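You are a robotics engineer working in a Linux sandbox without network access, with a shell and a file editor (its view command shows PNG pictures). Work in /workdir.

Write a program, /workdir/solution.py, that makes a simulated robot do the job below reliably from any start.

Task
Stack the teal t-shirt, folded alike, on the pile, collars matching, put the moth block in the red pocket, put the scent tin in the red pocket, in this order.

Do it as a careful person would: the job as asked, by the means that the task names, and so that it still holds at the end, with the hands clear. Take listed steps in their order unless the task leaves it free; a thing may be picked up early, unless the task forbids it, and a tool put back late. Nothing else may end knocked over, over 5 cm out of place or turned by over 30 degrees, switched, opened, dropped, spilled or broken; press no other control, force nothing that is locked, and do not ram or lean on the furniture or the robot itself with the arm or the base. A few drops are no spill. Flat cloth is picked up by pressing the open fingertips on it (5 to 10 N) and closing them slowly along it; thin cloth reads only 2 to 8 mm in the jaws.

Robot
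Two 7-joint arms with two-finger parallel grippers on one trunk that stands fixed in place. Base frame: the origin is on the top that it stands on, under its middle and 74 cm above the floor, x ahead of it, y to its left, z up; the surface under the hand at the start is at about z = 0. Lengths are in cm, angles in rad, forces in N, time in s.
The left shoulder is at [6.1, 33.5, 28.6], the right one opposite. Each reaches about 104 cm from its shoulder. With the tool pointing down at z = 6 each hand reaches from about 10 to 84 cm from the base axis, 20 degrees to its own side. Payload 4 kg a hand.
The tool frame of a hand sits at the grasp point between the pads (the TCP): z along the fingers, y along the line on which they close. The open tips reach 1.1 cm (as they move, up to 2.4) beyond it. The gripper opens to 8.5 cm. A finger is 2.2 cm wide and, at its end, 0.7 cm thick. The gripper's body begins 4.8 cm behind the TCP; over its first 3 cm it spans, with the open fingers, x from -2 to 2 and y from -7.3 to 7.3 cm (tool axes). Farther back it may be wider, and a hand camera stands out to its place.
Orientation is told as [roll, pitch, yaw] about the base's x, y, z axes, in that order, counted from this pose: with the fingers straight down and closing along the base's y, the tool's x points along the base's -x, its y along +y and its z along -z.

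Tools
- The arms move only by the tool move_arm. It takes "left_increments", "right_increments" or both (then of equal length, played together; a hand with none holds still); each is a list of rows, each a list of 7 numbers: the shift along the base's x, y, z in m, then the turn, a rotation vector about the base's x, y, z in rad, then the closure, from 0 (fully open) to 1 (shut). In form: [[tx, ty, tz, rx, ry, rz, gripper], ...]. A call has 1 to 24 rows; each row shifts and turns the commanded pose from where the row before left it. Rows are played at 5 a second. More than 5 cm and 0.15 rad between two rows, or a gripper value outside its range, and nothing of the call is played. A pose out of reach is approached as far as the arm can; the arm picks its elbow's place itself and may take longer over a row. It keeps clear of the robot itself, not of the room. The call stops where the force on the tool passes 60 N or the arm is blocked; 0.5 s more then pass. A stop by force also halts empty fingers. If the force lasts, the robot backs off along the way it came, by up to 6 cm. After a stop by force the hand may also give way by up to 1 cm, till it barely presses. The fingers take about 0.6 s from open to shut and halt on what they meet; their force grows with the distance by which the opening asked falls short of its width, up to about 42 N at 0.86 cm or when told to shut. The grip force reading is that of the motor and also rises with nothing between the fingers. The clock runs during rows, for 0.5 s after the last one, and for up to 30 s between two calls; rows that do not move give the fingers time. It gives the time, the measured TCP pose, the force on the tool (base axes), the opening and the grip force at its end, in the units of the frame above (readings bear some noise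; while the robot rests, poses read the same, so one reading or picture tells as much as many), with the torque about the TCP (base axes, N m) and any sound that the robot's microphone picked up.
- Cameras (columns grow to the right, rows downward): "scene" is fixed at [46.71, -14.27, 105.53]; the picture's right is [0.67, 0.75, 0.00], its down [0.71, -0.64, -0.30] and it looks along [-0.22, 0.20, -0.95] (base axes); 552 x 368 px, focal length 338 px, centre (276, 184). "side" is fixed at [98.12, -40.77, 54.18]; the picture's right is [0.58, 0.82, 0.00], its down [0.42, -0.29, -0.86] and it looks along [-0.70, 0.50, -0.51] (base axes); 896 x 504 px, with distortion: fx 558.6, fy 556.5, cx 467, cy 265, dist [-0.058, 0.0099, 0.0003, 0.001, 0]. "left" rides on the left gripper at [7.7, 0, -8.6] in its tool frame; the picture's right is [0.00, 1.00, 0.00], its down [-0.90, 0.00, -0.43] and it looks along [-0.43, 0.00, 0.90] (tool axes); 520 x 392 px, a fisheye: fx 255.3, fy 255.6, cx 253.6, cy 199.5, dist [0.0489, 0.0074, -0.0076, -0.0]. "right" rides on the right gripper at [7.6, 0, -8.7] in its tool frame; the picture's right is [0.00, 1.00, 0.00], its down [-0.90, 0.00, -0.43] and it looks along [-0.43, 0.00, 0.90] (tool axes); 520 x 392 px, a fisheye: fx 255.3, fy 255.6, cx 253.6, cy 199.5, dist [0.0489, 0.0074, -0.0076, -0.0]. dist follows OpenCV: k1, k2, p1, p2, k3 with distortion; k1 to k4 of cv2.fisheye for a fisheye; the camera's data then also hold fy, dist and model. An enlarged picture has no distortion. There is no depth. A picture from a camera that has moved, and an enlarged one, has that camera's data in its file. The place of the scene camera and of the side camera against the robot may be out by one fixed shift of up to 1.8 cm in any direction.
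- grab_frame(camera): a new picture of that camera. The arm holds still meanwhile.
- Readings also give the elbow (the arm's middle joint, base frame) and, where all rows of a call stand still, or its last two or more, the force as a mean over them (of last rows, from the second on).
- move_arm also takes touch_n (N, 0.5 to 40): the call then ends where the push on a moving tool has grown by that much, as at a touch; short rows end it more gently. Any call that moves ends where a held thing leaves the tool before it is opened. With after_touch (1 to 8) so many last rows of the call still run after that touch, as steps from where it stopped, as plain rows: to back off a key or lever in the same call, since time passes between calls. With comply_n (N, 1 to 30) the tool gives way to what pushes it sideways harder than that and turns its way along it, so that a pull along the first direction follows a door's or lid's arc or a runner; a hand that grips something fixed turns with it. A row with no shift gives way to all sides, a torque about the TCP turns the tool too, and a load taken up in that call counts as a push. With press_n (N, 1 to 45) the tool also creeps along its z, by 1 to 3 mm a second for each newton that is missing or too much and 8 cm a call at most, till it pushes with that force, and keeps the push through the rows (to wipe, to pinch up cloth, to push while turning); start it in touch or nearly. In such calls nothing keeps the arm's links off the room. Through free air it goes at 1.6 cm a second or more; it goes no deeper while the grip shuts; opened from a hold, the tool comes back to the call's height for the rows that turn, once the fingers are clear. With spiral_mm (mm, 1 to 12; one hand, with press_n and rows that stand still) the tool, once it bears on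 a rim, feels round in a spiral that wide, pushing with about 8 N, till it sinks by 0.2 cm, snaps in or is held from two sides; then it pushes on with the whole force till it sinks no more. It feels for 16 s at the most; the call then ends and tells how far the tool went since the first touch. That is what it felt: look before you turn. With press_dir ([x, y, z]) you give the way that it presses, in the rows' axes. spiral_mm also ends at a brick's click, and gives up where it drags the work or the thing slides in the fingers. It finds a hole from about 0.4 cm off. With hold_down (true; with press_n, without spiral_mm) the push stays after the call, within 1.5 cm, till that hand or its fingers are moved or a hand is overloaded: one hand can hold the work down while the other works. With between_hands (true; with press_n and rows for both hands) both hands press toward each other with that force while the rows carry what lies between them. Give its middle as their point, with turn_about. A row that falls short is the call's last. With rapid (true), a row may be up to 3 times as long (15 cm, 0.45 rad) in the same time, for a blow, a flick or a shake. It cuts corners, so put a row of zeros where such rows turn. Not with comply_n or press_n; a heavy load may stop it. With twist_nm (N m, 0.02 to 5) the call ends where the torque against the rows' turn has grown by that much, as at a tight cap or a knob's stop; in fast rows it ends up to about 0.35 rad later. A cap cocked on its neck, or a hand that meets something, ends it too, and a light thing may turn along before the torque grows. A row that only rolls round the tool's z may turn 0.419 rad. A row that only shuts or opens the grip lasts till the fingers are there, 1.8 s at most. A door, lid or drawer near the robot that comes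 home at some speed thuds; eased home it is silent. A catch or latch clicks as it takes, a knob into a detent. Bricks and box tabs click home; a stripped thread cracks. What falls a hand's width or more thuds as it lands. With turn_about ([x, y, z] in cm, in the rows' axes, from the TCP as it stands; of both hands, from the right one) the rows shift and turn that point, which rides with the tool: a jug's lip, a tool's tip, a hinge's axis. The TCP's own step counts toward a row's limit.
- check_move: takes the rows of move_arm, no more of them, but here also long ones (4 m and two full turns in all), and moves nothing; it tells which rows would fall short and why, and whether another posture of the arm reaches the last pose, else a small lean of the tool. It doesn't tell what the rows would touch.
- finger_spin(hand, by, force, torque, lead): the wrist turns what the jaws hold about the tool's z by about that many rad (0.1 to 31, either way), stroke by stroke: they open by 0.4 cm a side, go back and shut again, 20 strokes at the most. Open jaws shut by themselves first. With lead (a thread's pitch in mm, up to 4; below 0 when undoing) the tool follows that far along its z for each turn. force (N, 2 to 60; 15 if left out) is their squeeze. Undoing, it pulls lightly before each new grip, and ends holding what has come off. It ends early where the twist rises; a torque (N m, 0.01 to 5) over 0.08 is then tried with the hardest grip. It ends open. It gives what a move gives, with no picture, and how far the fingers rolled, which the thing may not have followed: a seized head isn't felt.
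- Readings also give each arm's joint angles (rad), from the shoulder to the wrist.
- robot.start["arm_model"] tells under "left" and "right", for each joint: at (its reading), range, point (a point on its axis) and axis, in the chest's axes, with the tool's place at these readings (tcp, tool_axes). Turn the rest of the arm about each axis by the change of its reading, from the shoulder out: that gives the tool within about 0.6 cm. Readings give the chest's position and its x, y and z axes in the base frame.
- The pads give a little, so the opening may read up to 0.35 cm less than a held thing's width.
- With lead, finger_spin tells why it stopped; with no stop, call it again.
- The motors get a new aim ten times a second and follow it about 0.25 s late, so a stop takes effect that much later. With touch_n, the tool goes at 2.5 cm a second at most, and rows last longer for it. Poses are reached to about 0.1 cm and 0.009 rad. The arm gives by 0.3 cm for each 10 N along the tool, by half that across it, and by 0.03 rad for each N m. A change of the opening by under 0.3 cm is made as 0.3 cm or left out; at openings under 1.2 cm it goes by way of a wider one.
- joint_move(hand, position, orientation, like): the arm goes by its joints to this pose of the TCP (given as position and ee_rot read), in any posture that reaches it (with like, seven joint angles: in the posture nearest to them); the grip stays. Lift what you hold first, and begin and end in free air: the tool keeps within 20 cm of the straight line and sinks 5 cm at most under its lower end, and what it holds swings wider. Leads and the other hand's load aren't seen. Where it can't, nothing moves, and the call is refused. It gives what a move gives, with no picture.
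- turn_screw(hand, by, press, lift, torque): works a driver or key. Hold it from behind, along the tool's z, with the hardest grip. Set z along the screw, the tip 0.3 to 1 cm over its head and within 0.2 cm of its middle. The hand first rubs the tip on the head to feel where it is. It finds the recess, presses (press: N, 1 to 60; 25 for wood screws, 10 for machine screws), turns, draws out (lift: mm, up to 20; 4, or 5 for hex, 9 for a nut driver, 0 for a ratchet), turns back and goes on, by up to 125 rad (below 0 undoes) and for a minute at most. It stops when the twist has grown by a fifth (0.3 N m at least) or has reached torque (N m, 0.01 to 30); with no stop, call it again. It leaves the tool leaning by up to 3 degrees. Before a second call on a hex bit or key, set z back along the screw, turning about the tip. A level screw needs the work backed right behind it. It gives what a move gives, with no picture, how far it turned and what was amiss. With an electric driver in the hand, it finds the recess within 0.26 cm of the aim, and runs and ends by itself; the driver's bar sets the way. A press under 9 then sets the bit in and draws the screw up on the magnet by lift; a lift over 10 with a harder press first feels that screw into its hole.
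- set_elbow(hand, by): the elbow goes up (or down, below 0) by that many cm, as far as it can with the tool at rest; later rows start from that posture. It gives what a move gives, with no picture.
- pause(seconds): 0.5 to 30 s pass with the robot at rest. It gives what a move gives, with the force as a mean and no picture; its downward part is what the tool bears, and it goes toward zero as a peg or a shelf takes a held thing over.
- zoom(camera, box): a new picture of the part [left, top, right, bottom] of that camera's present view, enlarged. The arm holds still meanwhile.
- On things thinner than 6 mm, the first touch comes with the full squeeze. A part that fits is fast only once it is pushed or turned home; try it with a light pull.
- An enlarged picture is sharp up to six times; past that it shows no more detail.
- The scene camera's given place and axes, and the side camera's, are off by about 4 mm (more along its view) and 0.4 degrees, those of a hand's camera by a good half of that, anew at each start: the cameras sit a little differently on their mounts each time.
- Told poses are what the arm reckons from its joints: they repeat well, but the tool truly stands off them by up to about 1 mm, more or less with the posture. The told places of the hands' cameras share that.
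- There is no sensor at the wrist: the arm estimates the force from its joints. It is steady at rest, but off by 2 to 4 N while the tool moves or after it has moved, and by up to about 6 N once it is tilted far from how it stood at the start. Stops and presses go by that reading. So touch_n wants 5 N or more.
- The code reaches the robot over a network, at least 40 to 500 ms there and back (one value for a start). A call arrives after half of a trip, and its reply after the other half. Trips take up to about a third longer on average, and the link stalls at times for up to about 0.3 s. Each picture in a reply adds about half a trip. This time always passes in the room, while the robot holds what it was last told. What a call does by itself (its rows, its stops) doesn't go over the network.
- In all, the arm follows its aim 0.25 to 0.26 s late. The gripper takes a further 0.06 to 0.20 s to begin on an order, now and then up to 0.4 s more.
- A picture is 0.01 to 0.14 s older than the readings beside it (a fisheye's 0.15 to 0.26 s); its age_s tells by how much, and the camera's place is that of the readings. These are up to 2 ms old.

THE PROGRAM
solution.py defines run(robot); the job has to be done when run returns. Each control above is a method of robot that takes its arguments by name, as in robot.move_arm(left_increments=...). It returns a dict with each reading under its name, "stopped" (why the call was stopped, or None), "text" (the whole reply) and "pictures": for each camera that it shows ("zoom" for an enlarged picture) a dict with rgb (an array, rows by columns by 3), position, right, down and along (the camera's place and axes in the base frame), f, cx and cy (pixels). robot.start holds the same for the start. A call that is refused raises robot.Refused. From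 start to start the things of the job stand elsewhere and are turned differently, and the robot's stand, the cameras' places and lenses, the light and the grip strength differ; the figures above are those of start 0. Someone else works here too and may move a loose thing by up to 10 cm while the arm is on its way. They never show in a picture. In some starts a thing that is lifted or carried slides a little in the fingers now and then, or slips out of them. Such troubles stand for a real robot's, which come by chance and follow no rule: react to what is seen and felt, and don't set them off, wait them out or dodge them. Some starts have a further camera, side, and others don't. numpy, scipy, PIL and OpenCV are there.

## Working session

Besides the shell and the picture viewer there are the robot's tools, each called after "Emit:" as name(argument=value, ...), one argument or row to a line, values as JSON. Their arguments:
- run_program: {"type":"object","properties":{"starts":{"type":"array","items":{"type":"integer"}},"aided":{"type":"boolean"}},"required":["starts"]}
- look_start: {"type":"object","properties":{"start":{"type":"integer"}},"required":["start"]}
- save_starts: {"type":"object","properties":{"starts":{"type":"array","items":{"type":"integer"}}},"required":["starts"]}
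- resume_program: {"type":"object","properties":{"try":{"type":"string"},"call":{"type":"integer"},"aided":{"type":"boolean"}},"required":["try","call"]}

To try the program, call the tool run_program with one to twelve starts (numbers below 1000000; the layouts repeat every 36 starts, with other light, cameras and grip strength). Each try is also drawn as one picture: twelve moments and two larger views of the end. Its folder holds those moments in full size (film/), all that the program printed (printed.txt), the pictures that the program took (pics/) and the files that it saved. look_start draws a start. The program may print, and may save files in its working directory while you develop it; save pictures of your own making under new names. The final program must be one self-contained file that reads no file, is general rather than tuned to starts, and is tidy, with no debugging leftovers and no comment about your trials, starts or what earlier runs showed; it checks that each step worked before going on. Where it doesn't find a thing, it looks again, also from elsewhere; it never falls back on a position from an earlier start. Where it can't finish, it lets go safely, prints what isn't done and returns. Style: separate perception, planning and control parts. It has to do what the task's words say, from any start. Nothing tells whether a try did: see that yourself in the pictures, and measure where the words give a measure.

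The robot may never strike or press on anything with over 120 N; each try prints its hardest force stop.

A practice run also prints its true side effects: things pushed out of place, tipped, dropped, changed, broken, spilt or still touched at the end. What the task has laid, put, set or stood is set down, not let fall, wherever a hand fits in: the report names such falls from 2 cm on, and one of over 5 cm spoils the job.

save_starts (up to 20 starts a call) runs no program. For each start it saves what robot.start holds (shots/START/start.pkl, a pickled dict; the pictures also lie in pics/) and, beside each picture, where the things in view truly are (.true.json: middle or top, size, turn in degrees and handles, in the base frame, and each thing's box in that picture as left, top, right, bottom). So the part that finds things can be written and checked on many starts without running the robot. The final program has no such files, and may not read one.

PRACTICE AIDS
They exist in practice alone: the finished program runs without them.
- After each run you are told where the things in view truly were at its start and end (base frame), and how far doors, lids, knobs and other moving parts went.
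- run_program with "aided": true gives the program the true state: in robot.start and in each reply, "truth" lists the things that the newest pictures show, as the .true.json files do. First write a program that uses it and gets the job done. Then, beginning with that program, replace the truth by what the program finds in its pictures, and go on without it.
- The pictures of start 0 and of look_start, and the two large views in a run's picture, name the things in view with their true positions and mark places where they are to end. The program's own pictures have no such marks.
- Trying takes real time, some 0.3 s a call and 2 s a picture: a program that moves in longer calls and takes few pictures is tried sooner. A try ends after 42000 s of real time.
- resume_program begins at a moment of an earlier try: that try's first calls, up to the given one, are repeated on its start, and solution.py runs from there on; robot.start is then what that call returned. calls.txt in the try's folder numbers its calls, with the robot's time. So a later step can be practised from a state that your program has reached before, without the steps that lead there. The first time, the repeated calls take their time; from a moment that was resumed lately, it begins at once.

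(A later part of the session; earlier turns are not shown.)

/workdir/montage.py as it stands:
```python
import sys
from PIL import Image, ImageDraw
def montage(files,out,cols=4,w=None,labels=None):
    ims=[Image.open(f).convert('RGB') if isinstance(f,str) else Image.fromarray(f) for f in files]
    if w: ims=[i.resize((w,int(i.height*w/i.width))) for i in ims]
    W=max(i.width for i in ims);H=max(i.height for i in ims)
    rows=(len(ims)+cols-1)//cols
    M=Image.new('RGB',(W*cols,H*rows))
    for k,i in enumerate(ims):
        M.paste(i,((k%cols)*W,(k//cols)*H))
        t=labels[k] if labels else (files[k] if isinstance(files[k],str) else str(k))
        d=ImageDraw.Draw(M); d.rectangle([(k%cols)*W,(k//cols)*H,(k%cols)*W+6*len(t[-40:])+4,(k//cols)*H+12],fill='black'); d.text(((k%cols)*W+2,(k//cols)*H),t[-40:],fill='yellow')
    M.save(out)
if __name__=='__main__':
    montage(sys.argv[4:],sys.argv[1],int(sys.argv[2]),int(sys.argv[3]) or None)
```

View /workdir/tmp/m1.png

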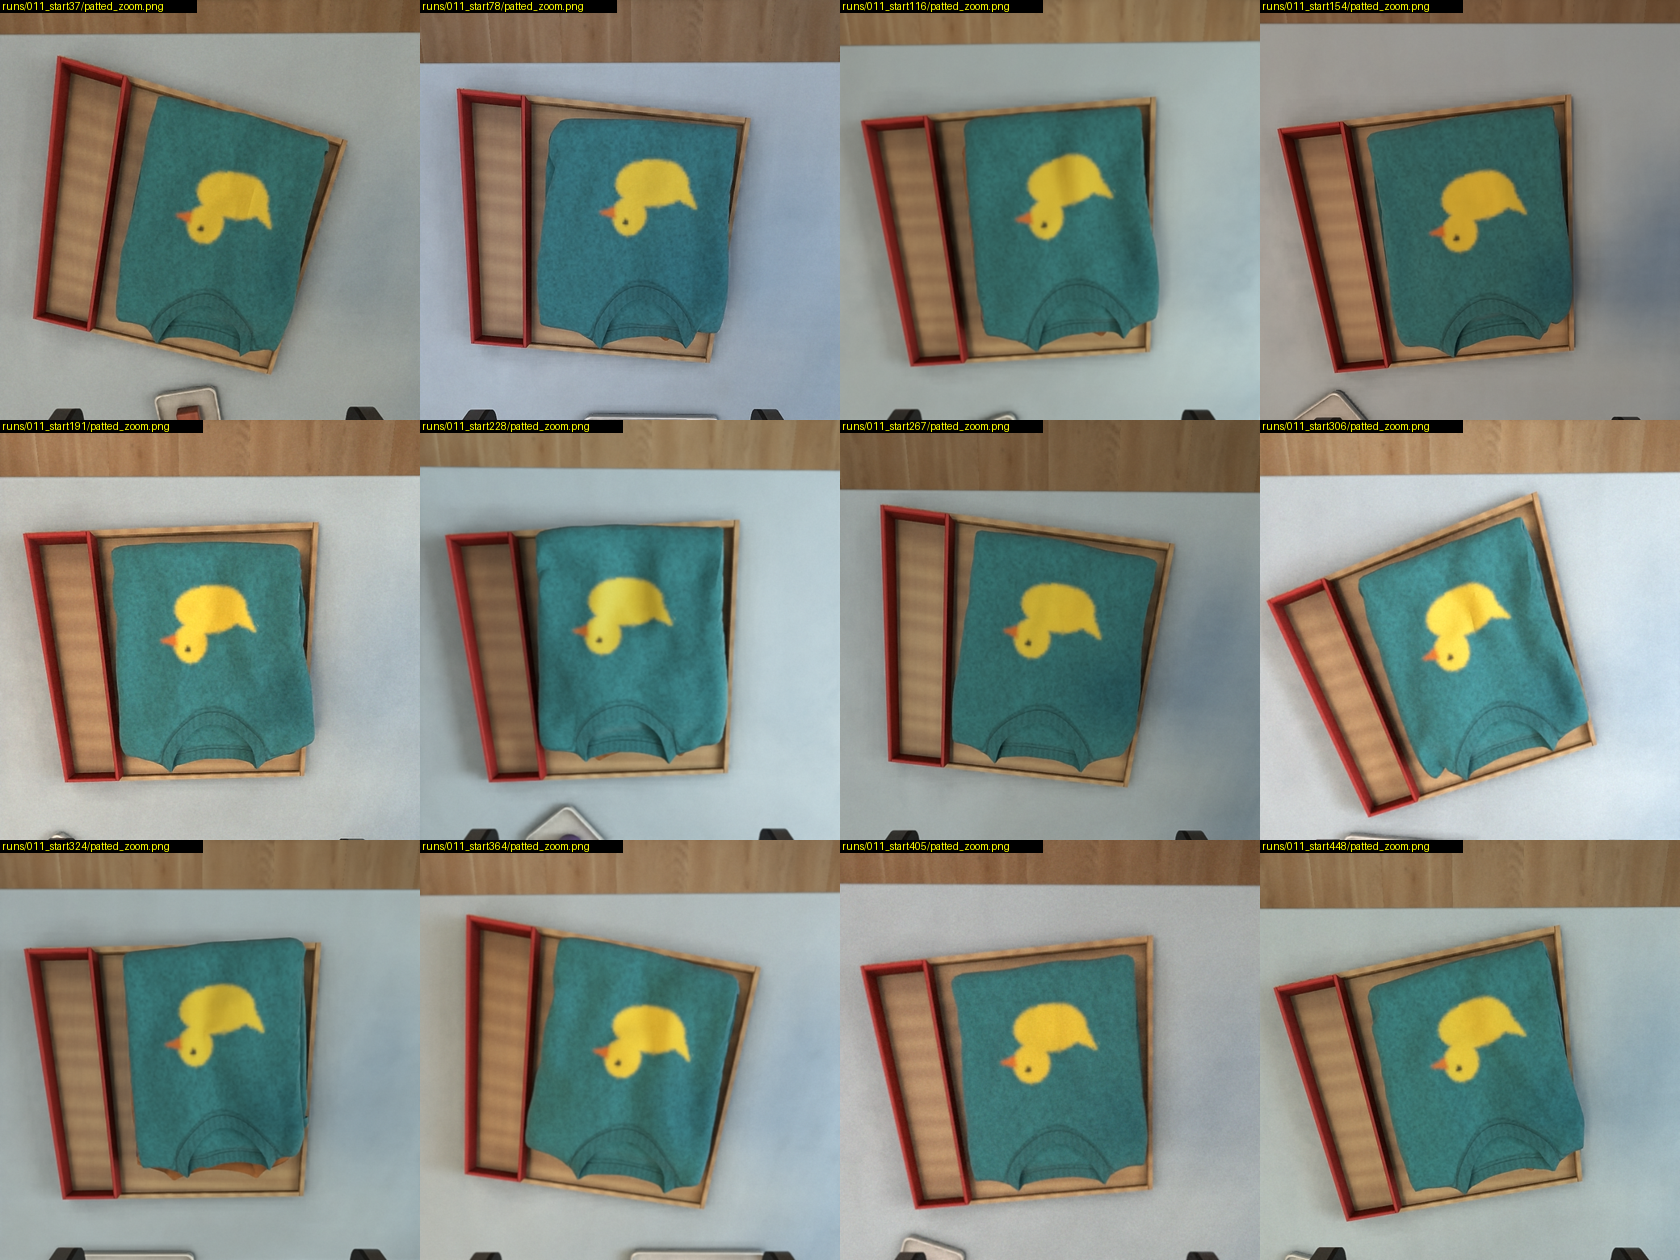

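View /workdir/tmp/m2.png

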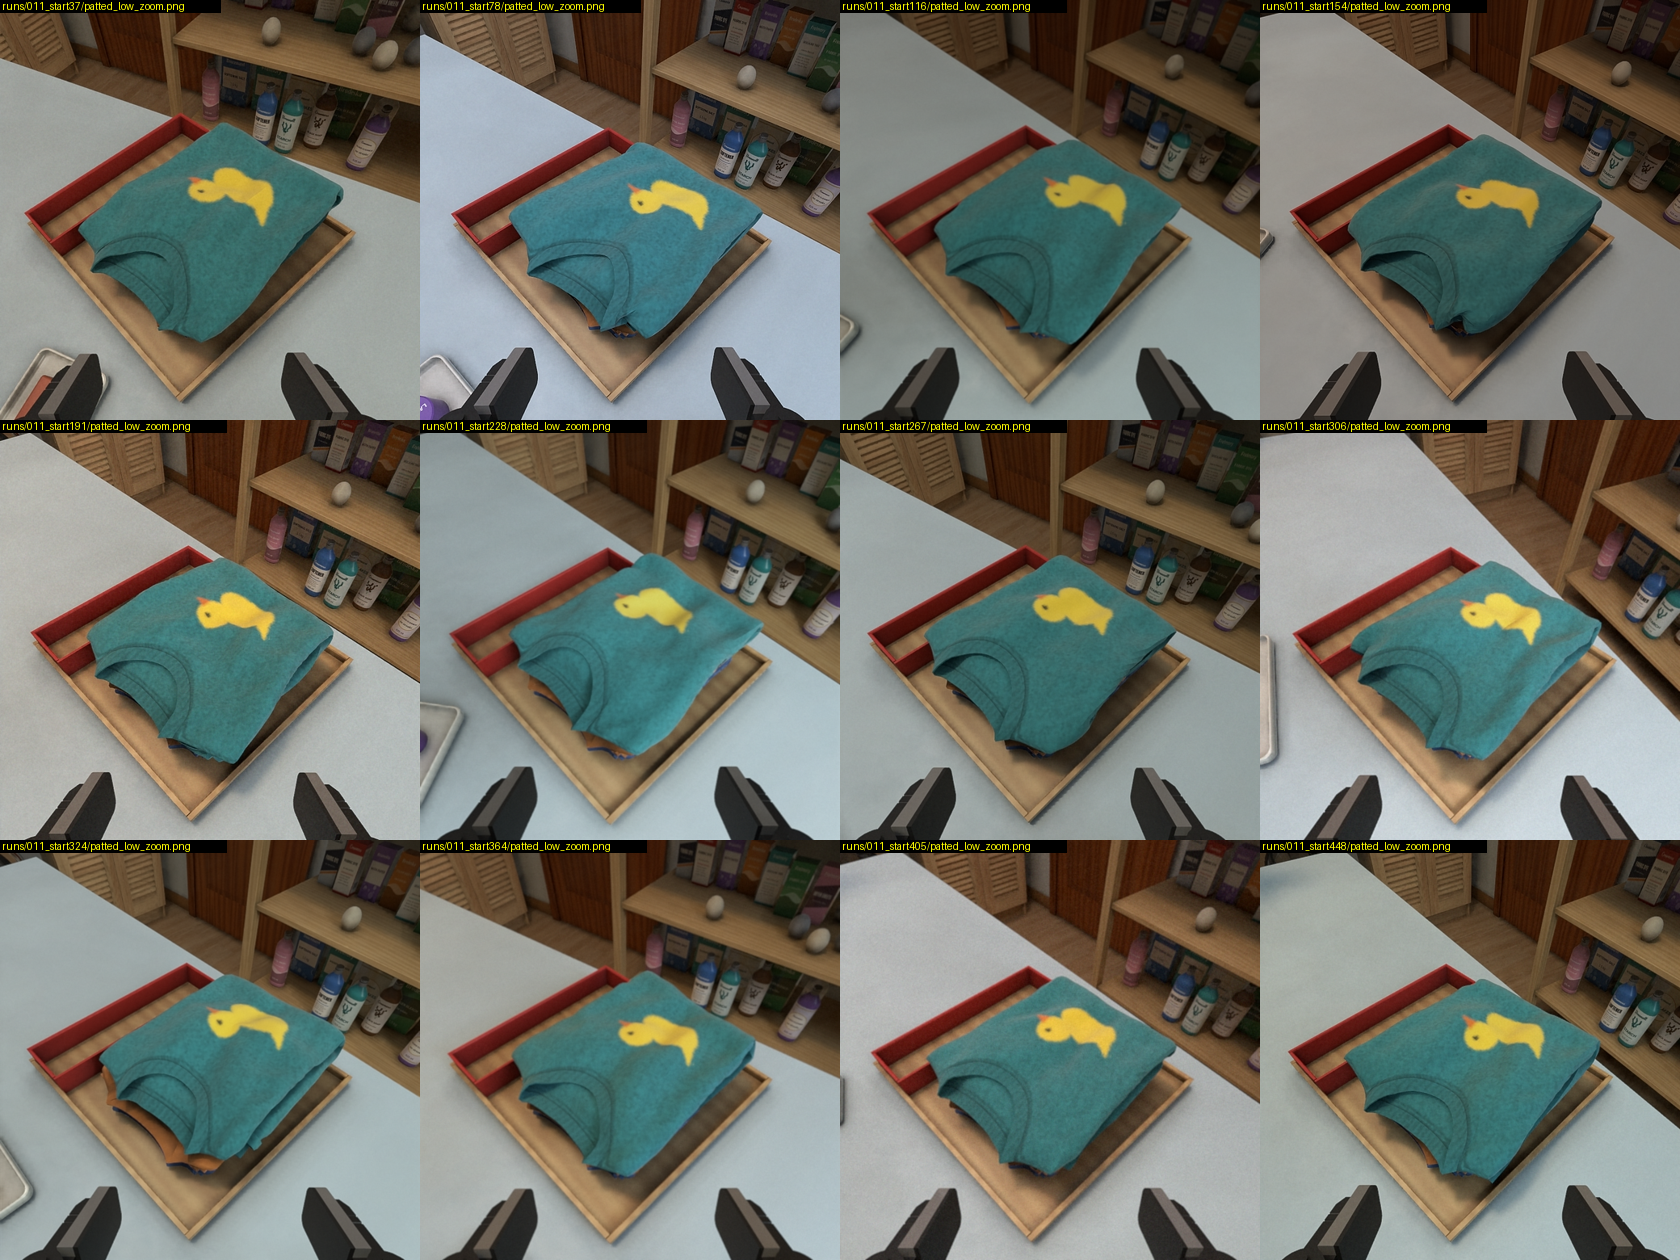

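```bash
cd /workdir; diff tmp/src_010/2_planning.py src/2_planning.py | head -60; python3 dev/edges.py 010; cat dev/data.py; cat dev/true.py; cat dev/laid.py; grep -n -A14 "HOOK packet" runs/011_start324/log.txt | cut -c1-330; grep -n -A14 "HOOK hanging" runs/011_start324/log.txt | cut -c1-420
```

```text
7,8d6
< SHIRT_SHAPE = ((-4.5, 15), (0, 16), (21, 16), (23, 20.5), (31, 22), (36, 18), (SHIRT_LENGTH, 6))
< SLEEVE_STATION = 28.0
11,12c9,23
< TUNE = dict(hem=(8.8, 9.3), sleeve=(8.7, 9.7), hemward=(1.0, 0.0), bite=2.7, inset=0.9, spread=2.0, fold_bite=2.8, fold_inset=1.8,
<             fold_sweep=2.0, fold_lift=0.8, fold_spread=0.3)
---
> 
> 
> @dataclass(frozen=True)
> class SideFold:
>     """How far from the shirt's middle each hand turns it over, how far the sleeve goes towards
>     the hem, how high the hands let go, and how far each strokes the cloth as it does."""
>     side: int
>     mirror: dict
>     hemward: float
>     end_height: float
>     sweep: dict
> 
> 
> FIRST_FOLD = SideFold(-1, {'right': 8.8, 'left': 8.9}, 1.2, 1.1, {'right': 3.0, 'left': 5.0})
> SECOND_FOLD = SideFold(1, {'right': 9.3, 'left': 9.8}, 0.0, 2.4, {'right': 1.5, 'left': 3.0})
101a113,122
> def kept_apart(poses, ways, span=KNUCKLE_SPAN):
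>     """Both hands, leaning their fingertips inward along `ways` till their knuckles clear each other."""
>     for _ in range(12):
>         left, right = (poses[hand].xy - KNUCKLE_HEIGHT * poses[hand].lean for hand in HANDS)
>         if norm(left - right) > span:
>             break
>         poses = {hand: reaching(hand, pose.but(lean=pose.lean + 0.03 * ways[hand])) for hand, pose in poses.items()}
>     return poses
> 
> 
116,117c137,138
< def plan_corner_pinches(right, left):
<     """Pinches just inside two corners of a heap, closing along the line between them where the arms allow."""
---
> def plan_tip_pinches(right, left):
>     """Pinches just inside two tips of a heap, closing along the line between them where the arms allow."""
120,121c141,142
<     for hand, corner, depth in (('right', right, 1.8), ('left', left, 2.2)):
<         point = corner.at(depth)
---
>     for hand, tip, depth in (('right', right, 1.8), ('left', left, 2.2)):
>         point = tip.at(depth)
123c144
<         pinches[hand] = plan_plain_pinch(hand, point, heading, corner.along)
---
>         pinches[hand] = plan_plain_pinch(hand, point, heading, tip.along)
142,144c163,167
< def plan_hem_pinches(outline, hem):
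<     is_far = abs(wrap(hem.yaw)) > 1.8
<     facing = wrap(hem.yaw + np.pi * is_far)
---
> def plan_hem_pinches(outline, hem, is_face_up):
>     """Pinches at the hem's corners, the way round that lays the shirt on its face."""
>     facing = wrap(hem.yaw + np.pi * is_face_up)
>     if abs(facing) > 2.2:
>         raise Trouble('the hem cannot be taken that way round')
147c170
 0 len 41.9 R1 [-8.1 -8.3 -7.8 -7.4 -7.1 -7.0] R2 [-8.1 -8.3 -7.7 -7.4 -7.1 -7.1] L2 [8.9 8.9 8.6 8.3 8.4 8.0] tips [ 5.9 -4.4] [ 5.6 -4.6]
 2 len 42.3 R1 [-8.8 -8.9 -7.8 -6.8 -6.3 -5.8] R2 [-8.8 -8.8 -7.8 -6.9 -6.3 -5.9] L2 [9.7 9.9 9.3 8.5 8.1 7.4] tips [ 5.2 -4.8] [ 5.0 -4.9]
 3 len 43.3 R1 [-9.2 -9.1 -8.4 -8.2 -8.3 -8.6] R2 [-9.1 -9.0 -8.2 -7.9 -8.2 -8.6] L2 [7.7 8.2 8.2 8.3 8.3 7.9] tips [ 5.4 -5.0] [ 5.7 -4.7]
 4 len 42.7 R1 [-8.9 -8.5 -7.9 -7.8 -7.9 -8.1] R2 [-8.6 -8.4 -7.9 -7.7 -7.9 -8.0] L2 [7.9 7.9 7.7 7.5 7.6 7.4] tips [ 5.0 -5.0] [ 5.0 -5.0]
 5 len 42.6 R1 [-8.4 -7.8 -6.7 -5.7 -5.2 -5.0] R2 [-8.2 -7.6 -6.6 -5.7 -5.2 -4.9] L2 [8.6 8.5 8.2 7.9 7.7 7.5] tips [ 5.3 -5.0] [ 5.5 -4.4]
 7 len 43.2 R1 [-8.8 -9.4 -9.0 -8.0 -7.5 -7.0] R2 [-8.6 -9.3 -8.8 -7.8 -7.5 -7.1] L2 [9.1 9.9 9.3 8.7 8.2 7.6] tips [ 5.6 -4.7] [ 5.2 -4.8]
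 9 len 42.8 R1 [-8.8 -8.4 -8.0 -8.0 -8.3 -8.8] R2 [-8.4 -8.2 -8.0 -8.0 -8.3 -8.8] L2 [7.7 8.1 8.2 8.1 8.2 8.3] tips [ 5.0 -4.8] [ 5.3 -5.1]
13 len 42.8 R1 [-8.5 -8.2 -7.6 -7.6 -7.8 -7.9] R2 [-8.2 -7.9 -7.6 -7.4 -7.7 -7.8] L2 [8.0 8.3 8.2 8.0 8.1 8.1] tips [ 5.4 -3.8] [ 5.2 -4.1]
14 len 42.9 R1 [-7.9 -8.3 -8.1 -7.6 -7.5 -7.3] R2 [-7.5 -8.0 -7.7 -7.4 -7.4 -7.3] L2 [8.8 8.7 8.5 8.4 8.3 8.5] tips [ 5.8 -4.1] [ 5.7 -4.0]
16 len 41.8 R1 [-8.8 -8.6 -8.1 -7.8 -7.7 -7.7] R2 [-8.5 -8.4 -7.9 -7.7 -7.6 -7.7] L2 [8.1 8.3 8.1 7.8 7.3 6.7] tips [ 4.6 -4.9] [ 5.0 -4.9]
17 len 42.5 R1 [-8.1 -7.9 -6.8 -5.7 -5.4 -5.4] R2 [-7.7 -7.7 -6.8 -5.7 -5.4 -5.6] L2 [8.4 8.8 8.8 8.0 7.7 7.3] tips [ 5.2 -4.9] [ 5.4 -5.0]
19 len 42.7 R1 [-8.2 -7.9 -7.6 -7.3 -7.1 -7.3] R2 [-8.3 -7.9 -7.5 -7.3 -7.1 -7.2] L2 [8.1 8.4 8.3 7.9 7.6 7.2] tips [ 5.3 -4.7] [ 5.3 -4.8]
import re,ast,json,glob,os,numpy as np
from PIL import Image
def pic(f):
    c=json.load(open(f[:-4]+'.json')); c['rgb']=np.array(Image.open(f).convert('RGB')); return c
def snaps(run):
    """(file, truth) of the snaps of a run-004 style try"""
    L=[(m[1],ast.literal_eval(m[2])) for m in re.findall(r'snap #(\d+) (\w+) (\{.*\})',open(run+'/printed.txt').read())]
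    F=[f for f in sorted(glob.glob(run+'/pics/*.png')) if not os.path.basename(f).startswith('000')]
    return [(f,t) for f,(c,t) in zip(F,L) if c in f]
def truth(n):
    T={}
    for f in glob.glob(f'/workdir/shots/{n}/pics/*.true.json'):
        for t in json.load(open(f))['things']: T[t['name']]=t
    return T
import sys,json,glob,ast,re; sys.path[:0]=['/workdir','/workdir/dev']
import data, numpy as np
EXTRA={3:([55.4,-38.1],89),4:([52.6,-45.3],81)}
for d in sorted(glob.glob(f'/workdir/runs/{sys.argv[1]}_start*'),key=lambda d:int(d.split('start')[-1])):
    s=int(d.split('start')[-1]); o=data.truth(s%36).get('folded orange t-shirt'); c0,y0=(o['centre'][:2],o['yaw']) if o else EXTRA[s%36]
    y=np.radians(y0-90); R=np.array([[np.cos(y),np.sin(y)],[-np.sin(y),np.cos(y)]]); loc=lambda p:((np.array(p)[...,:2]-c0)@R.T)
    L=open(d+'/log.txt').read().split('\n'); tab=''; w=[]
    for l in L:
        if "'teal t-shirt': {" in l: t=ast.literal_eval(l[l.index("{'teal"):])['teal t-shirt']
        if l.startswith('PACKET Frame'): tab='x'.join(re.findall(r'(?:length|width)=np.float64\((\d+\.\d)',l))
        if 'carry<take_packet' in l or ('carry<double' in l and ' sim 1.' in l): w+=re.findall(r' w ([\d.]+)',l)
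        if l.startswith('MISFITS'):
            m=re.search(r'origin=array\(\[ *([-\d.]+) *, *([-\d.]+) *\]\), yaw=np.float64\(([-\d.e]+)\), length=([\d.]+), width=([\d.]+)',l)
            C=loc(t['corners']); C=C[np.lexsort((C[:,1]>0,C[:,0]>0))]
            print(f'{s:3} {l.split()[1][:4]}',C.round(1).tolist(),f'W {C[1,1]-C[0,1]:.1f} {C[3,1]-C[2,1]:.1f} neck',loc(t['neck']).round(1).tolist(),'lowz',min(c[2] for c in t['corners']+t['own_corners']),
                  *(['| pile err',loc([float(m[1]),float(m[2])]).round(1).tolist(),round(float(m[3])-y,2),round(float(m[4]),1),round(float(m[5]),1),'tab',tab,*w] if 'patted' in l else []))
import sys,json,glob,ast,re; sys.path[:0]=['/workdir','/workdir/dev']
import data, numpy as np
EXTRA={3:([55.4,-38.1],89),4:([52.6,-45.3],81)}
for d in sorted(glob.glob(f'/workdir/runs/{sys.argv[1]}_start*'),key=lambda d:int(d.split('start')[-1])):
    s=int(d.split('start')[-1]); o=data.truth(s%36).get('folded orange t-shirt'); c0,y0=(o['centre'][:2],o['yaw']) if o else EXTRA[s%36]
    y=np.radians(y0-90); R=np.array([[np.cos(y),np.sin(y)],[-np.sin(y),np.cos(y)]]); loc=lambda p:((np.array(p)[...,:2]-c0)@R.T)
    hook=None; z=''
    for l in open(d+'/log.txt').read().split('\n'):
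        if l.startswith('HOOK'): hook=l[5:]
        if 'carry<transfer' in l: z=re.findall(r'\| [lr] \[\S+ \S+ (\S+)\]',l)
        if "'teal t-shirt': {" in l and hook in('hanging','laid','stacked'):
            t=ast.literal_eval(l[l.index("{'teal"):])['teal t-shirt']
            C=loc(t['corners']); C=C[np.lexsort((C[:,1]>0,C[:,0]>0))]
            print(f'{s:3} {hook[:4]}',C.round(1).tolist() if hook!='hanging' else '','neck',loc(t['neck']).round(1).tolist(),t['neck'][2],'hem',loc(t['own_corners'][:2]).round(1).tolist(),'cuffs',loc(t['own_corners'][2:]).round(1).tolist(),z if hook=='laid' else ''); hook=None
108:HOOK packet
109-#89 [2644s] look<_zoom<_hook grab_frame real 3 {'camera': 'left'} {'teal t-shirt': {'centre': [32.3, 18.4, 1.5], 'corners': [[19.7, 24.4, 1.6], [22.8, 9.2, 1.6], [42.9, 10.9, 1.0], [40.2, 28.0, 1.5]], 'top_z': 4.3, 'own_corners': [[24.2, 13.6, 1.4], [23.0, 19.2, 1.2], [31.6, 23.3, 1.5], [38.1, 16.1, 1.1]], 'lies_open': 0.26,
110-#90 [2647s] _zoom<_hook<transfer zoom real 2 {'camera': 'left', 'box': [120, 0, 380, 257]} {'teal t-shirt': {'centre': [32.3, 18.4, 1.5], 'corners': [[19.7, 24.4, 1.6], [22.8, 9.2, 1.6], [42.9, 10.9, 1.0], [40.2, 28.0, 1.5]], 'top_z': 4.3, 'own_corners': [[24.2, 13.6, 1.4], [23.0, 19.2, 1.2], [31.6, 23.3, 1.5], [38.1, 16.1, 
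111-#91 [2656s] swing<park<look_down joint_move real 10 sim 4.4   | l [32.7 36.0 38.4] w 8.52 g 0.0 F [-0.8 -0.3 0.1] q [-0.3 -0.2 -0.1 1.8 -0.0 1.4 0.2]
112-#92 [2661s] look_down<transfer<fold_and_stack move_arm real 4 sim 1.4   | r [32.7 -36.0 39.3] w 8.52 g 0.2 F [-0.7 -0.7 -1.2] q [-0.3 -0.2 -0.1 1.8 -0.0 1.5 0.2]
113-#93 [2668s] swing<look_down<transfer joint_move real 7 sim 2.5   | r [47.2 -20.5 40.3] w 8.52 g 0.0 F [0.5 -1.5 -0.1] q [0.3 0.2 -0.0 1.3 0.0 1.5 -0.3]
114-#94 [2671s] look<look_down<transfer grab_frame real 3 {'camera': 'right'} {'teal t-shirt': {'centre': [32.3, 18.4, 1.5], 'corners': [[19.7, 24.4, 1.6], [22.8, 9.2, 1.6], [42.9, 10.9, 1.0], [40.2, 28.0, 1.5]], 'top_z': 4.3, 'own_corners': [[24.2, 13.6, 1.4], [23.0, 19.2, 1.2], [31.6, 23.3, 1.5], [38.1, 16.1, 1.1]], 'lies_open
115-#95 [2692s] swing<take_cloth<take_packet joint_move real 22 sim 7.6   | l [39.2 28.3 16.4] w 8.52 g 0.1 F [-0.2 0.0 0.8] q [-0.1 0.3 -0.3 2.1 0.1 0.8 -2.0]
116-#96 [2712s] swing<take_cloth<take_packet joint_move real 20 sim 6.4   | r [42.3 9.5 16.4] w 8.52 g 0.0 F [0.1 -1.8 -0.1] q [0.9 0.7 0.1 1.3 -0.0 1.1 -2.2]
117-#97 [2717s] take_cloth<take_packet<transfer move_arm real 5 sim 1.3   | l [39.7 25.7 8.4] w 4.8 g 0.1 F [-0.4 0.9 1.6] q [0.0 0.5 -0.2 2.1 0.2 0.6 -2.1] | r [42.0 13.1 8.4] w 4.8 g 0.0 F [-1.2 -2.3 1.3] q [0.9 0.9 0.1 1.3 -0.1 1.0 -2.3]
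118-#98 [2719s] look<take_cloth<take_packet grab_frame real 2 {'camera': 'left'} {'teal t-shirt': {'centre': [32.3, 18.4, 1.5], 'corners': [[19.7, 24.4, 1.6], [22.8, 9.2, 1.6], [42.9, 10.9, 1.0], [40.2, 28.0, 1.5]], 'top_z': 4.3, 'own_corners': [[24.2, 13.6, 1.4], [23.0, 19.2, 1.2], [31.6, 23.3, 1.5], [38.1, 16.1, 1.1]], 'lies_o
119-#99 [2722s] look<take_cloth<take_packet grab_frame real 3 {'camera': 'right'} {'teal t-shirt': {'centre': [32.3, 18.4, 1.5], 'corners': [[19.7, 24.4, 1.6], [22.8, 9.2, 1.6], [42.9, 10.9, 1.0], [40.2, 28.0, 1.5]], 'top_z': 4.3, 'own_corners': [[24.2, 13.6, 1.4], [23.0, 19.2, 1.2], [31.6, 23.3, 1.5], [38.1, 16.1, 1.1]], 'lies_
120-#100 [2740s] pinch<take_cloth<take_packet move_arm real 18 sim 2.0   | l [39.7 25.8 3.6] w 4.8 g 0.3 F [-0.4 0.0 1.9] q [0.1 0.6 -0.2 2.2 0.3 0.4 -2.2] | r [41.9 13.2 3.6] w 4.83 g 0.1 F [-0.2 -1.3 0.4] q [0.9 0.9 0.1 1.3 -0.1 0.9 -2.3]
121-#101 [2837s] pinch<take_cloth<take_packet move_arm real 97 sim 2.5   | l [37.8 25.4 3.3] w 0.72 g 16.7 F [2.5 -0.6 6.6] q [0.1 0.6 -0.1 2.3 0.3 0.3 -2.2] | r [40.1 13.0 3.3] w 0.75 g 24.5 F [2.8 -0.9 9.0] q [1.0 0.9 0.1 1.4 -0.1 0.9 -2.3]
122-#102 [2894s] carry<take_packet<transfer move_arm real 57 sim 1.1   | l [36.0 25.4 7.2] w 0.72 g 16.2 F [0.2 -2.0 0.0] q [0.1 0.5 -0.2 2.3 0.2 0.5 -2.2] | r [38.3 12.2 6.8] w 0.72 g 22.8 F [-1.2 0.2 0.9] q [1.0 0.8 0.1 1.4 -0.1 0.9 -2.3]
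124:HOOK hanging
125-#104 [3251s] look<_hook<transfer grab_frame real 27 {'camera': 'right'} {'teal t-shirt': {'centre': [37.9, -24.0, 18.0], 'corners': [[33.6, -15.0, 9.4], [34.4, -32.1, 9.1], [39.5, -33.2, 22.3], [39.4, -16.0, 13.5]], 'top_z': 28.1, 'own_corners': [[37.2, -27.2, 8.5], [37.3, -20.6, 7.8], [37.9, -18.8, 17.2], [39.4, -27.6, 22.6]], 'lies_open': 0.09, 'neck': [35.0, -23.8, 7.2]}, 'moth block': {'centre': [25.6, -16.8,
126-POCKET Frame(origin=array([52.30292511, -9.38347435]), yaw=np.float64(0.010308903084398802), length=np.float64(26.262521896752062), width=np.float64(7.0862214934432854)) None Frame(origin=array([ 51.43151273, -10.24850575]), yaw=np.float64(0.011363191343609635), length=26.8, width=6.8)
127-#105 [3302s] _shot<_hook<transfer grab_frame real 51 {'camera': 'side'} {'teal t-shirt': {'centre': [38.1, -24.0, 18.0], 'corners': [[34.1, -15.0, 9.3], [34.1, -31.6, 9.0], [39.6, -33.2, 22.3], [39.6, -16.0, 13.5]], 'top_z': 28.1, 'own_corners': [[37.6, -27.2, 8.4], [37.6, -20.6, 7.8], [38.1, -18.8, 17.2], [39.4, -27.6, 22.6]], 'lies_open': 0.09, 'neck': [35.4, -23.8, 7.2]}, 'moth block': {'centre': [25.6, -16.8,
128-#106 [3344s] look<transfer<fold_and_stack grab_frame real 41 {'camera': 'right'} {'teal t-shirt': {'centre': [38.1, -24.0, 18.0], 'corners': [[34.3, -14.9, 9.2], [34.3, -31.5, 8.9], [39.6, -33.2, 22.3], [39.8, -16.0, 13.5]], 'top_z': 28.1, 'own_corners': [[37.8, -27.2, 8.4], [37.8, -20.5, 7.8], [38.2, -18.8, 17.2], [39.4, -27.6, 22.6]], 'lies_open': 0.09, 'neck': [35.7, -23.7, 7.1]}, 'moth block': {'centre': [25.
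129-#107 [3945s] carry<transfer<fold_and_stack move_arm real 602 sim 4.9   | l [60.5 -17.4 9.2] w 0.72 g 16.8 F [-2.1 -1.2 0.4] q [0.6 1.2 -0.4 0.5 0.4 1.3 -2.4] | r [61.2 -30.8 9.2] w 0.72 g 22.9 F [0.7 0.4 0.7] q [0.2 0.8 0.4 1.4 -0.3 1.0 -1.4]
130-HOOK laid
131-#108 [3983s] _shot<_hook<transfer grab_frame real 38 {'camera': 'side'} {'teal t-shirt': {'centre': [53.5, -24.1, 6.2], 'corners': [[42.4, -15.5, 6.3], [43.1, -32.6, 5.8], [61.5, -33.0, 5.1], [61.1, -15.5, 6.0]], 'top_z': 9.1, 'own_corners': [[45.0, -27.8, 6.2], [44.4, -21.4, 6.4], [52.3, -18.9, 6.2], [58.3, -27.6, 5.6]], 'lies_open': 0.25, 'neck': [42.7, -24.4, 5.1]}, 'moth block': {'centre': [25.6, -16.8, 1.5],
132-#109 [4267s] release<release_fold<transfer move_arm real 284 sim 2.6   | l [65.2 -17.1 17.3] w 4.95 g 0.2 F [0.1 0.5 0.2] q [0.6 1.1 -0.5 0.5 0.4 1.3 -2.4] | r [66.2 -30.8 17.1] w 4.95 g 0.1 F [0.7 -1.1 0.4] q [0.2 0.8 0.4 1.1 -0.3 1.3 -1.4]
133-HOOK stacked
134-#110 [4302s] swing<park<look_down joint_move real 35 sim 8.3   | l [32.7 36.0 38.4] w 4.95 g 0.1 F [0.4 -0.1 1.2] q [-0.3 -0.2 -0.1 1.8 -0.0 1.4 0.2]
135-#111 [4308s] look_down<_top_look<_hook move_arm real 6 sim 1.6   | r [66.2 -30.8 18.0] w 8.52 g 0.1 F [-0.6 -1.1 -0.3] q [0.2 0.8 0.4 1.1 -0.3 1.3 -1.4]
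136-#112 [4324s] swing<look_down<_top_look joint_move real 16 sim 4.3   | r [47.1 -24.5 36.4] w 8.52 g 0.1 F [0.8 -2.2 0.0] q [0.3 0.2 0.1 1.5 0.0 1.4 -0.2]
137-#113 [4328s] look<look_down<_top_look grab_frame real 4 {'camera': 'right'} {'teal t-shirt': {'centre': [54.9, -24.7, 6.1], 'corners': [[43.2, -16.7, 6.3], [45.0, -33.8, 5.7], [64.9, -33.0, 5.2], [63.8, -16.0, 6.0]], 'top_z': 8.4, 'own_corners': [[46.5, -28.8, 6.0], [45.5, -22.5, 6.3], [53.4, -19.7, 6.2], [59.9, -27.8, 5.7]], 'lies_open': 0.27, 'neck': [43.8, -25.7, 5.1]}, 'moth block': {'centre': [25.6, -16.8, 1
138-#114 [4332s] look<_zoom<_top_look grab_frame real 4 {'camera': 'right'} {'teal t-shirt': {'centre': [54.9, -24.7, 6.1], 'corners': [[43.2, -16.7, 6.3], [45.0, -33.8, 5.7], [64.9, -33.0, 5.2], [63.8, -16.0, 6.0]], 'top_z': 8.4, 'own_corners': [[46.5, -28.8, 6.0], [45.5, -22.5, 6.3], [53.4, -19.7, 6.2], [59.9, -27.8, 5.7]], 'lies_open': 0.27, 'neck': [43.8, -25.7, 5.1]}, 'moth block': {'centre': [25.6, -16.8, 1.5],
```

```bash
cd /workdir; python3 dev/laid.py 011; ls runs/011_start324/pics | head -60; python3 montage.py tmp/m1.png 4 420 $(for s in 37 78 116 154 191 228 267 306 324 364 405 448; do echo runs/011_start$s/packet_zoom.png; done)
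```

```text
 37 hang  neck [-16.8, -1.7] 6.4 hem [[-13.8, -3.7], [-13.7, 1.9]] cuffs [[-13.0, 4.6], [-14.2, -1.6]] 
 37 laid [[-9.6, -9.8], [-10.3, 7.9], [10.3, -8.7], [10.3, 7.4]] neck [-10.5, -1.5] 4.9 hem [[-6.7, -3.3], [-5.7, 2.4]] cuffs [[-2.0, 4.7], [0.1, -1.0]] ['9.1', '9.2']
 37 stac [[-9.5, -9.9], [-10.2, 8.0], [12.0, -8.4], [11.5, 7.8]] neck [-10.2, -1.6] 4.9 hem [[-6.5, -3.4], [-5.7, 2.4]] cuffs [[-1.9, 4.7], [0.1, -1.0]] 
 78 hang  neck [-16.4, -1.4] 7.4 hem [[-14.1, -2.5], [-13.7, 3.8]] cuffs [[-13.7, 7.4], [-12.4, 1.2]] 
 78 laid [[-8.7, -10.2], [-9.3, 9.5], [9.7, -9.6], [9.4, 8.4]] neck [-9.8, -2.2] 5.0 hem [[-7.8, -3.2], [-7.4, 3.7]] cuffs [[-1.9, 7.1], [-0.7, 1.0]] ['8.9', '9.2']
 78 stac [[-8.7, -10.3], [-9.3, 9.4], [11.4, -9.3], [10.2, 8.2]] neck [-9.9, -2.3] 5.0 hem [[-7.8, -3.3], [-7.5, 3.6]] cuffs [[-1.9, 7.0], [-0.7, 1.0]] 
116 hang  neck [-16.0, -1.5] 7.2 hem [[-14.0, -3.4], [-11.5, 2.2]] cuffs [[-13.3, 4.8], [-15.0, 0.5]] 
116 laid [[-8.9, -10.6], [-9.1, 8.3], [9.7, -9.2], [9.8, 7.7]] neck [-9.6, -1.9] 5.1 hem [[-7.1, -4.2], [-5.0, 3.3]] cuffs [[0.7, 4.7], [0.1, 0.8]] ['8.4', '9.2']
116 stac [[-8.6, -10.8], [-9.1, 8.2], [11.6, -8.9], [11.2, 7.5]] neck [-9.6, -2.0] 5.1 hem [[-7.1, -4.4], [-5.0, 3.3]] cuffs [[0.7, 4.7], [-0.1, 0.7]] 
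154 hang  neck [-17.6, 0.2] 7.6 hem [[-15.7, -1.6], [-15.1, 4.4]] cuffs [[-14.7, 4.7], [-14.7, -0.6]] 
154 laid [[-8.2, -9.3], [-9.3, 9.3], [10.1, -9.1], [8.3, 9.1]] neck [-10.1, -1.3] 4.9 hem [[-5.3, -2.4], [-6.6, 3.6]] cuffs [[-1.4, 3.5], [0.3, -1.6]] ['9.2', '9.2']
154 stac [[-8.2, -9.4], [-9.4, 9.3], [11.7, -8.7], [10.5, 9.1]] neck [-10.1, -1.3] 4.9 hem [[-5.5, -2.4], [-6.8, 3.6]] cuffs [[-1.5, 3.5], [0.2, -1.6]] 
191 hang  neck [-17.1, 0.4] 6.7 hem [[-14.5, -5.7], [-14.9, 2.2]] cuffs [[-14.0, 8.5], [-14.1, 0.9]] 
191 laid [[-8.6, -11.3], [-9.1, 10.2], [8.7, -9.4], [8.4, 9.3]] neck [-10.3, 0.3] 5.0 hem [[-10.4, -6.8], [-8.4, 3.4]] cuffs [[-0.2, 8.6], [-3.9, 1.1]] ['8.9', '9.2']
191 stac [[-8.5, -11.3], [-9.2, 10.1], [9.8, -9.1], [10.6, 9.1]] neck [-10.2, 0.2] 4.9 hem [[-10.2, -6.9], [-8.4, 3.4]] cuffs [[-0.1, 8.6], [-3.8, 1.1]] 
228 hang  neck [-16.3, 1.6] 7.9 hem [[-14.2, -2.3], [-14.4, 1.9]] cuffs [[-14.4, 5.1], [-14.7, -3.2]] 
228 laid [[-8.8, -9.3], [-8.5, 10.4], [9.9, -9.2], [9.7, 8.6]] neck [-9.8, 1.4] 4.9 hem [[-4.2, -2.7], [-5.8, 2.0]] cuffs [[-0.7, 4.4], [1.5, -3.4]] ['8.9', '9.3']
228 stac [[-8.7, -9.3], [-8.5, 10.5], [11.7, -9.0], [12.0, 8.4]] neck [-9.6, 1.4] 4.9 hem [[-4.3, -2.7], [-5.7, 2.0]] cuffs [[-0.6, 4.5], [1.6, -3.4]] 
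267 hang  neck [-16.9, 0.8] 7.2 hem [[-14.2, -1.7], [-14.6, 2.2]] cuffs [[-14.1, 6.8], [-12.7, -2.2]] 
267 laid [[-8.4, -9.1], [-9.1, 10.0], [9.6, -8.8], [8.9, 8.4]] neck [-9.7, 0.6] 4.9 hem [[-8.1, -3.1], [-6.5, 1.8]] cuffs [[0.3, 6.4], [3.2, -2.5]] ['9.0', '9.1']
267 stac [[-8.5, -9.1], [-9.2, 9.9], [10.6, -9.0], [11.0, 8.4]] neck [-9.8, 0.6] 4.9 hem [[-8.1, -3.1], [-6.7, 1.8]] cuffs [[0.2, 6.4], [3.2, -2.5]] 
306 hang  neck [-16.4, 0.4] 6.9 hem [[-14.5, -3.5], [-12.5, 1.7]] cuffs [[-14.5, 5.1], [-16.0, 4.3]] 
306 laid [[-9.6, -9.6], [-9.8, 8.7], [8.6, -9.3], [9.2, 8.7]] neck [-10.5, 0.0] 4.9 hem [[-8.4, -3.9], [-7.3, 2.3]] cuffs [[-1.1, 4.7], [-3.3, 4.1]] ['8.9', '9.2']
306 stac [[-9.3, -9.9], [-9.9, 8.4], [11.0, -8.7], [11.0, 7.6]] neck [-10.5, -0.3] 4.9 hem [[-8.3, -4.0], [-7.3, 2.3]] cuffs [[-1.2, 4.6], [-3.5, 4.0]] 
324 hang  neck [-17.2, 0.9] 7.2 hem [[-15.1, -2.6], [-14.8, 4.0]] cuffs [[-14.1, 5.8], [-12.9, -3.1]] 
324 laid [[-9.4, -8.2], [-9.5, 8.9], [9.0, -9.2], [9.2, 8.3]] neck [-9.5, 0.0] 5.1 hem [[-7.3, -3.4], [-7.7, 3.0]] cuffs [[0.3, 5.2], [6.0, -3.7]] ['9.2', '9.2']
324 stac [[-7.5, -9.4], [-8.7, 7.7], [12.4, -9.3], [11.9, 7.7]] neck [-8.5, -1.3] 5.1 hem [[-5.9, -4.5], [-6.6, 1.8]] cuffs [[1.4, 4.4], [7.6, -4.0]] 
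364 hang  neck [-17.6, -2.1] 7.7 hem [[-13.7, -2.9], [-13.8, 1.0]] cuffs [[-13.7, 3.0], [-15.0, -4.2]] 
364 laid [[-9.2, -9.2], [-8.1, 10.7], [9.4, -9.0], [9.8, 8.3]] neck [-9.7, -0.9] 4.9 hem [[-7.2, -1.9], [-6.3, 1.9]] cuffs [[-0.5, 3.1], [1.7, -2.9]] ['8.7', '9.1']
364 stac [[-9.2, -9.2], [-8.2, 10.6], [11.2, -8.7], [11.5, 8.5]] neck [-9.6, -0.9] 4.9 hem [[-7.2, -1.9], [-6.3, 1.9]] cuffs [[-0.5, 3.1], [1.7, -2.8]] 
405 hang  neck [-16.7, 1.0] 6.9 hem [[-13.1, -3.0], [-14.2, 1.0]] cuffs [[-13.9, 6.4], [-13.3, -2.3]] 
405 laid [[-9.2, -9.4], [-9.4, 9.6], [9.6, -8.5], [9.2, 8.8]] neck [-9.9, 0.1] 4.9 hem [[-8.6, -3.2], [-7.8, 0.2]] cuffs [[-0.2, 6.0], [2.6, -2.4]] ['9.2', '9.2']
405 stac [[-9.2, -9.3], [-9.4, 9.7], [10.4, -8.7], [10.8, 8.2]] neck [-10.0, 0.2] 4.9 hem [[-8.6, -3.1], [-7.9, 0.3]] cuffs [[-0.3, 6.1], [2.6, -2.4]] 
448 hang  neck [-16.9, -0.5] 7.5 hem [[-13.6, -4.3], [-14.2, 3.1]] cuffs [[-14.4, 6.7], [-14.1, -3.8]] 
448 laid [[-8.6, -11.0], [-9.8, 8.6], [9.1, -9.6], [8.3, 8.8]] neck [-9.9, -1.7] 5.0 hem [[-9.4, -5.8], [-6.5, 3.2]] cuffs [[0.4, 5.9], [3.7, -4.4]] ['9.2', '9.2']
448 stac [[-8.5, -10.8], [-9.7, 8.3], [11.4, -8.9], [9.9, 8.6]] neck [-9.7, -2.0] 4.9 hem [[-9.0, -6.0], [-6.4, 3.0]] cuffs [[0.6, 5.9], [4.0, -4.4]] 
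000_left.json
000_left.png
000_right.json
000_right.png
000_scene.json
000_scene.png
000_side.json
000_side.png
005_right.json
005_right.png
007_right.json
007_right.png
009_right.json
009_right.png
013_left.json
013_left.png
016_left.json
016_left.png
021_left.json
021_left.png
022_right.json
022_right.png
036_left.json
036_left.png
042_left.json
042_left.png
043_right.json
043_right.png
057_left.json
057_left.png
062_left.json
062_left.png
063_right.json
063_right.png
074_left.json
074_left.png
079_left.json
079_left.png
080_right.json
080_right.png
092_left.json
092_left.png
093_left.json
093_left.png
094_zoom.json
094_zoom.png
099_left.json
099_left.png
100_right.json
100_right.png
112_left.json
112_left.png
113_left.json
113_left.png
114_zoom.json
114_zoom.png
119_right.json
119_right.png
124_left.json
124_left.png
```

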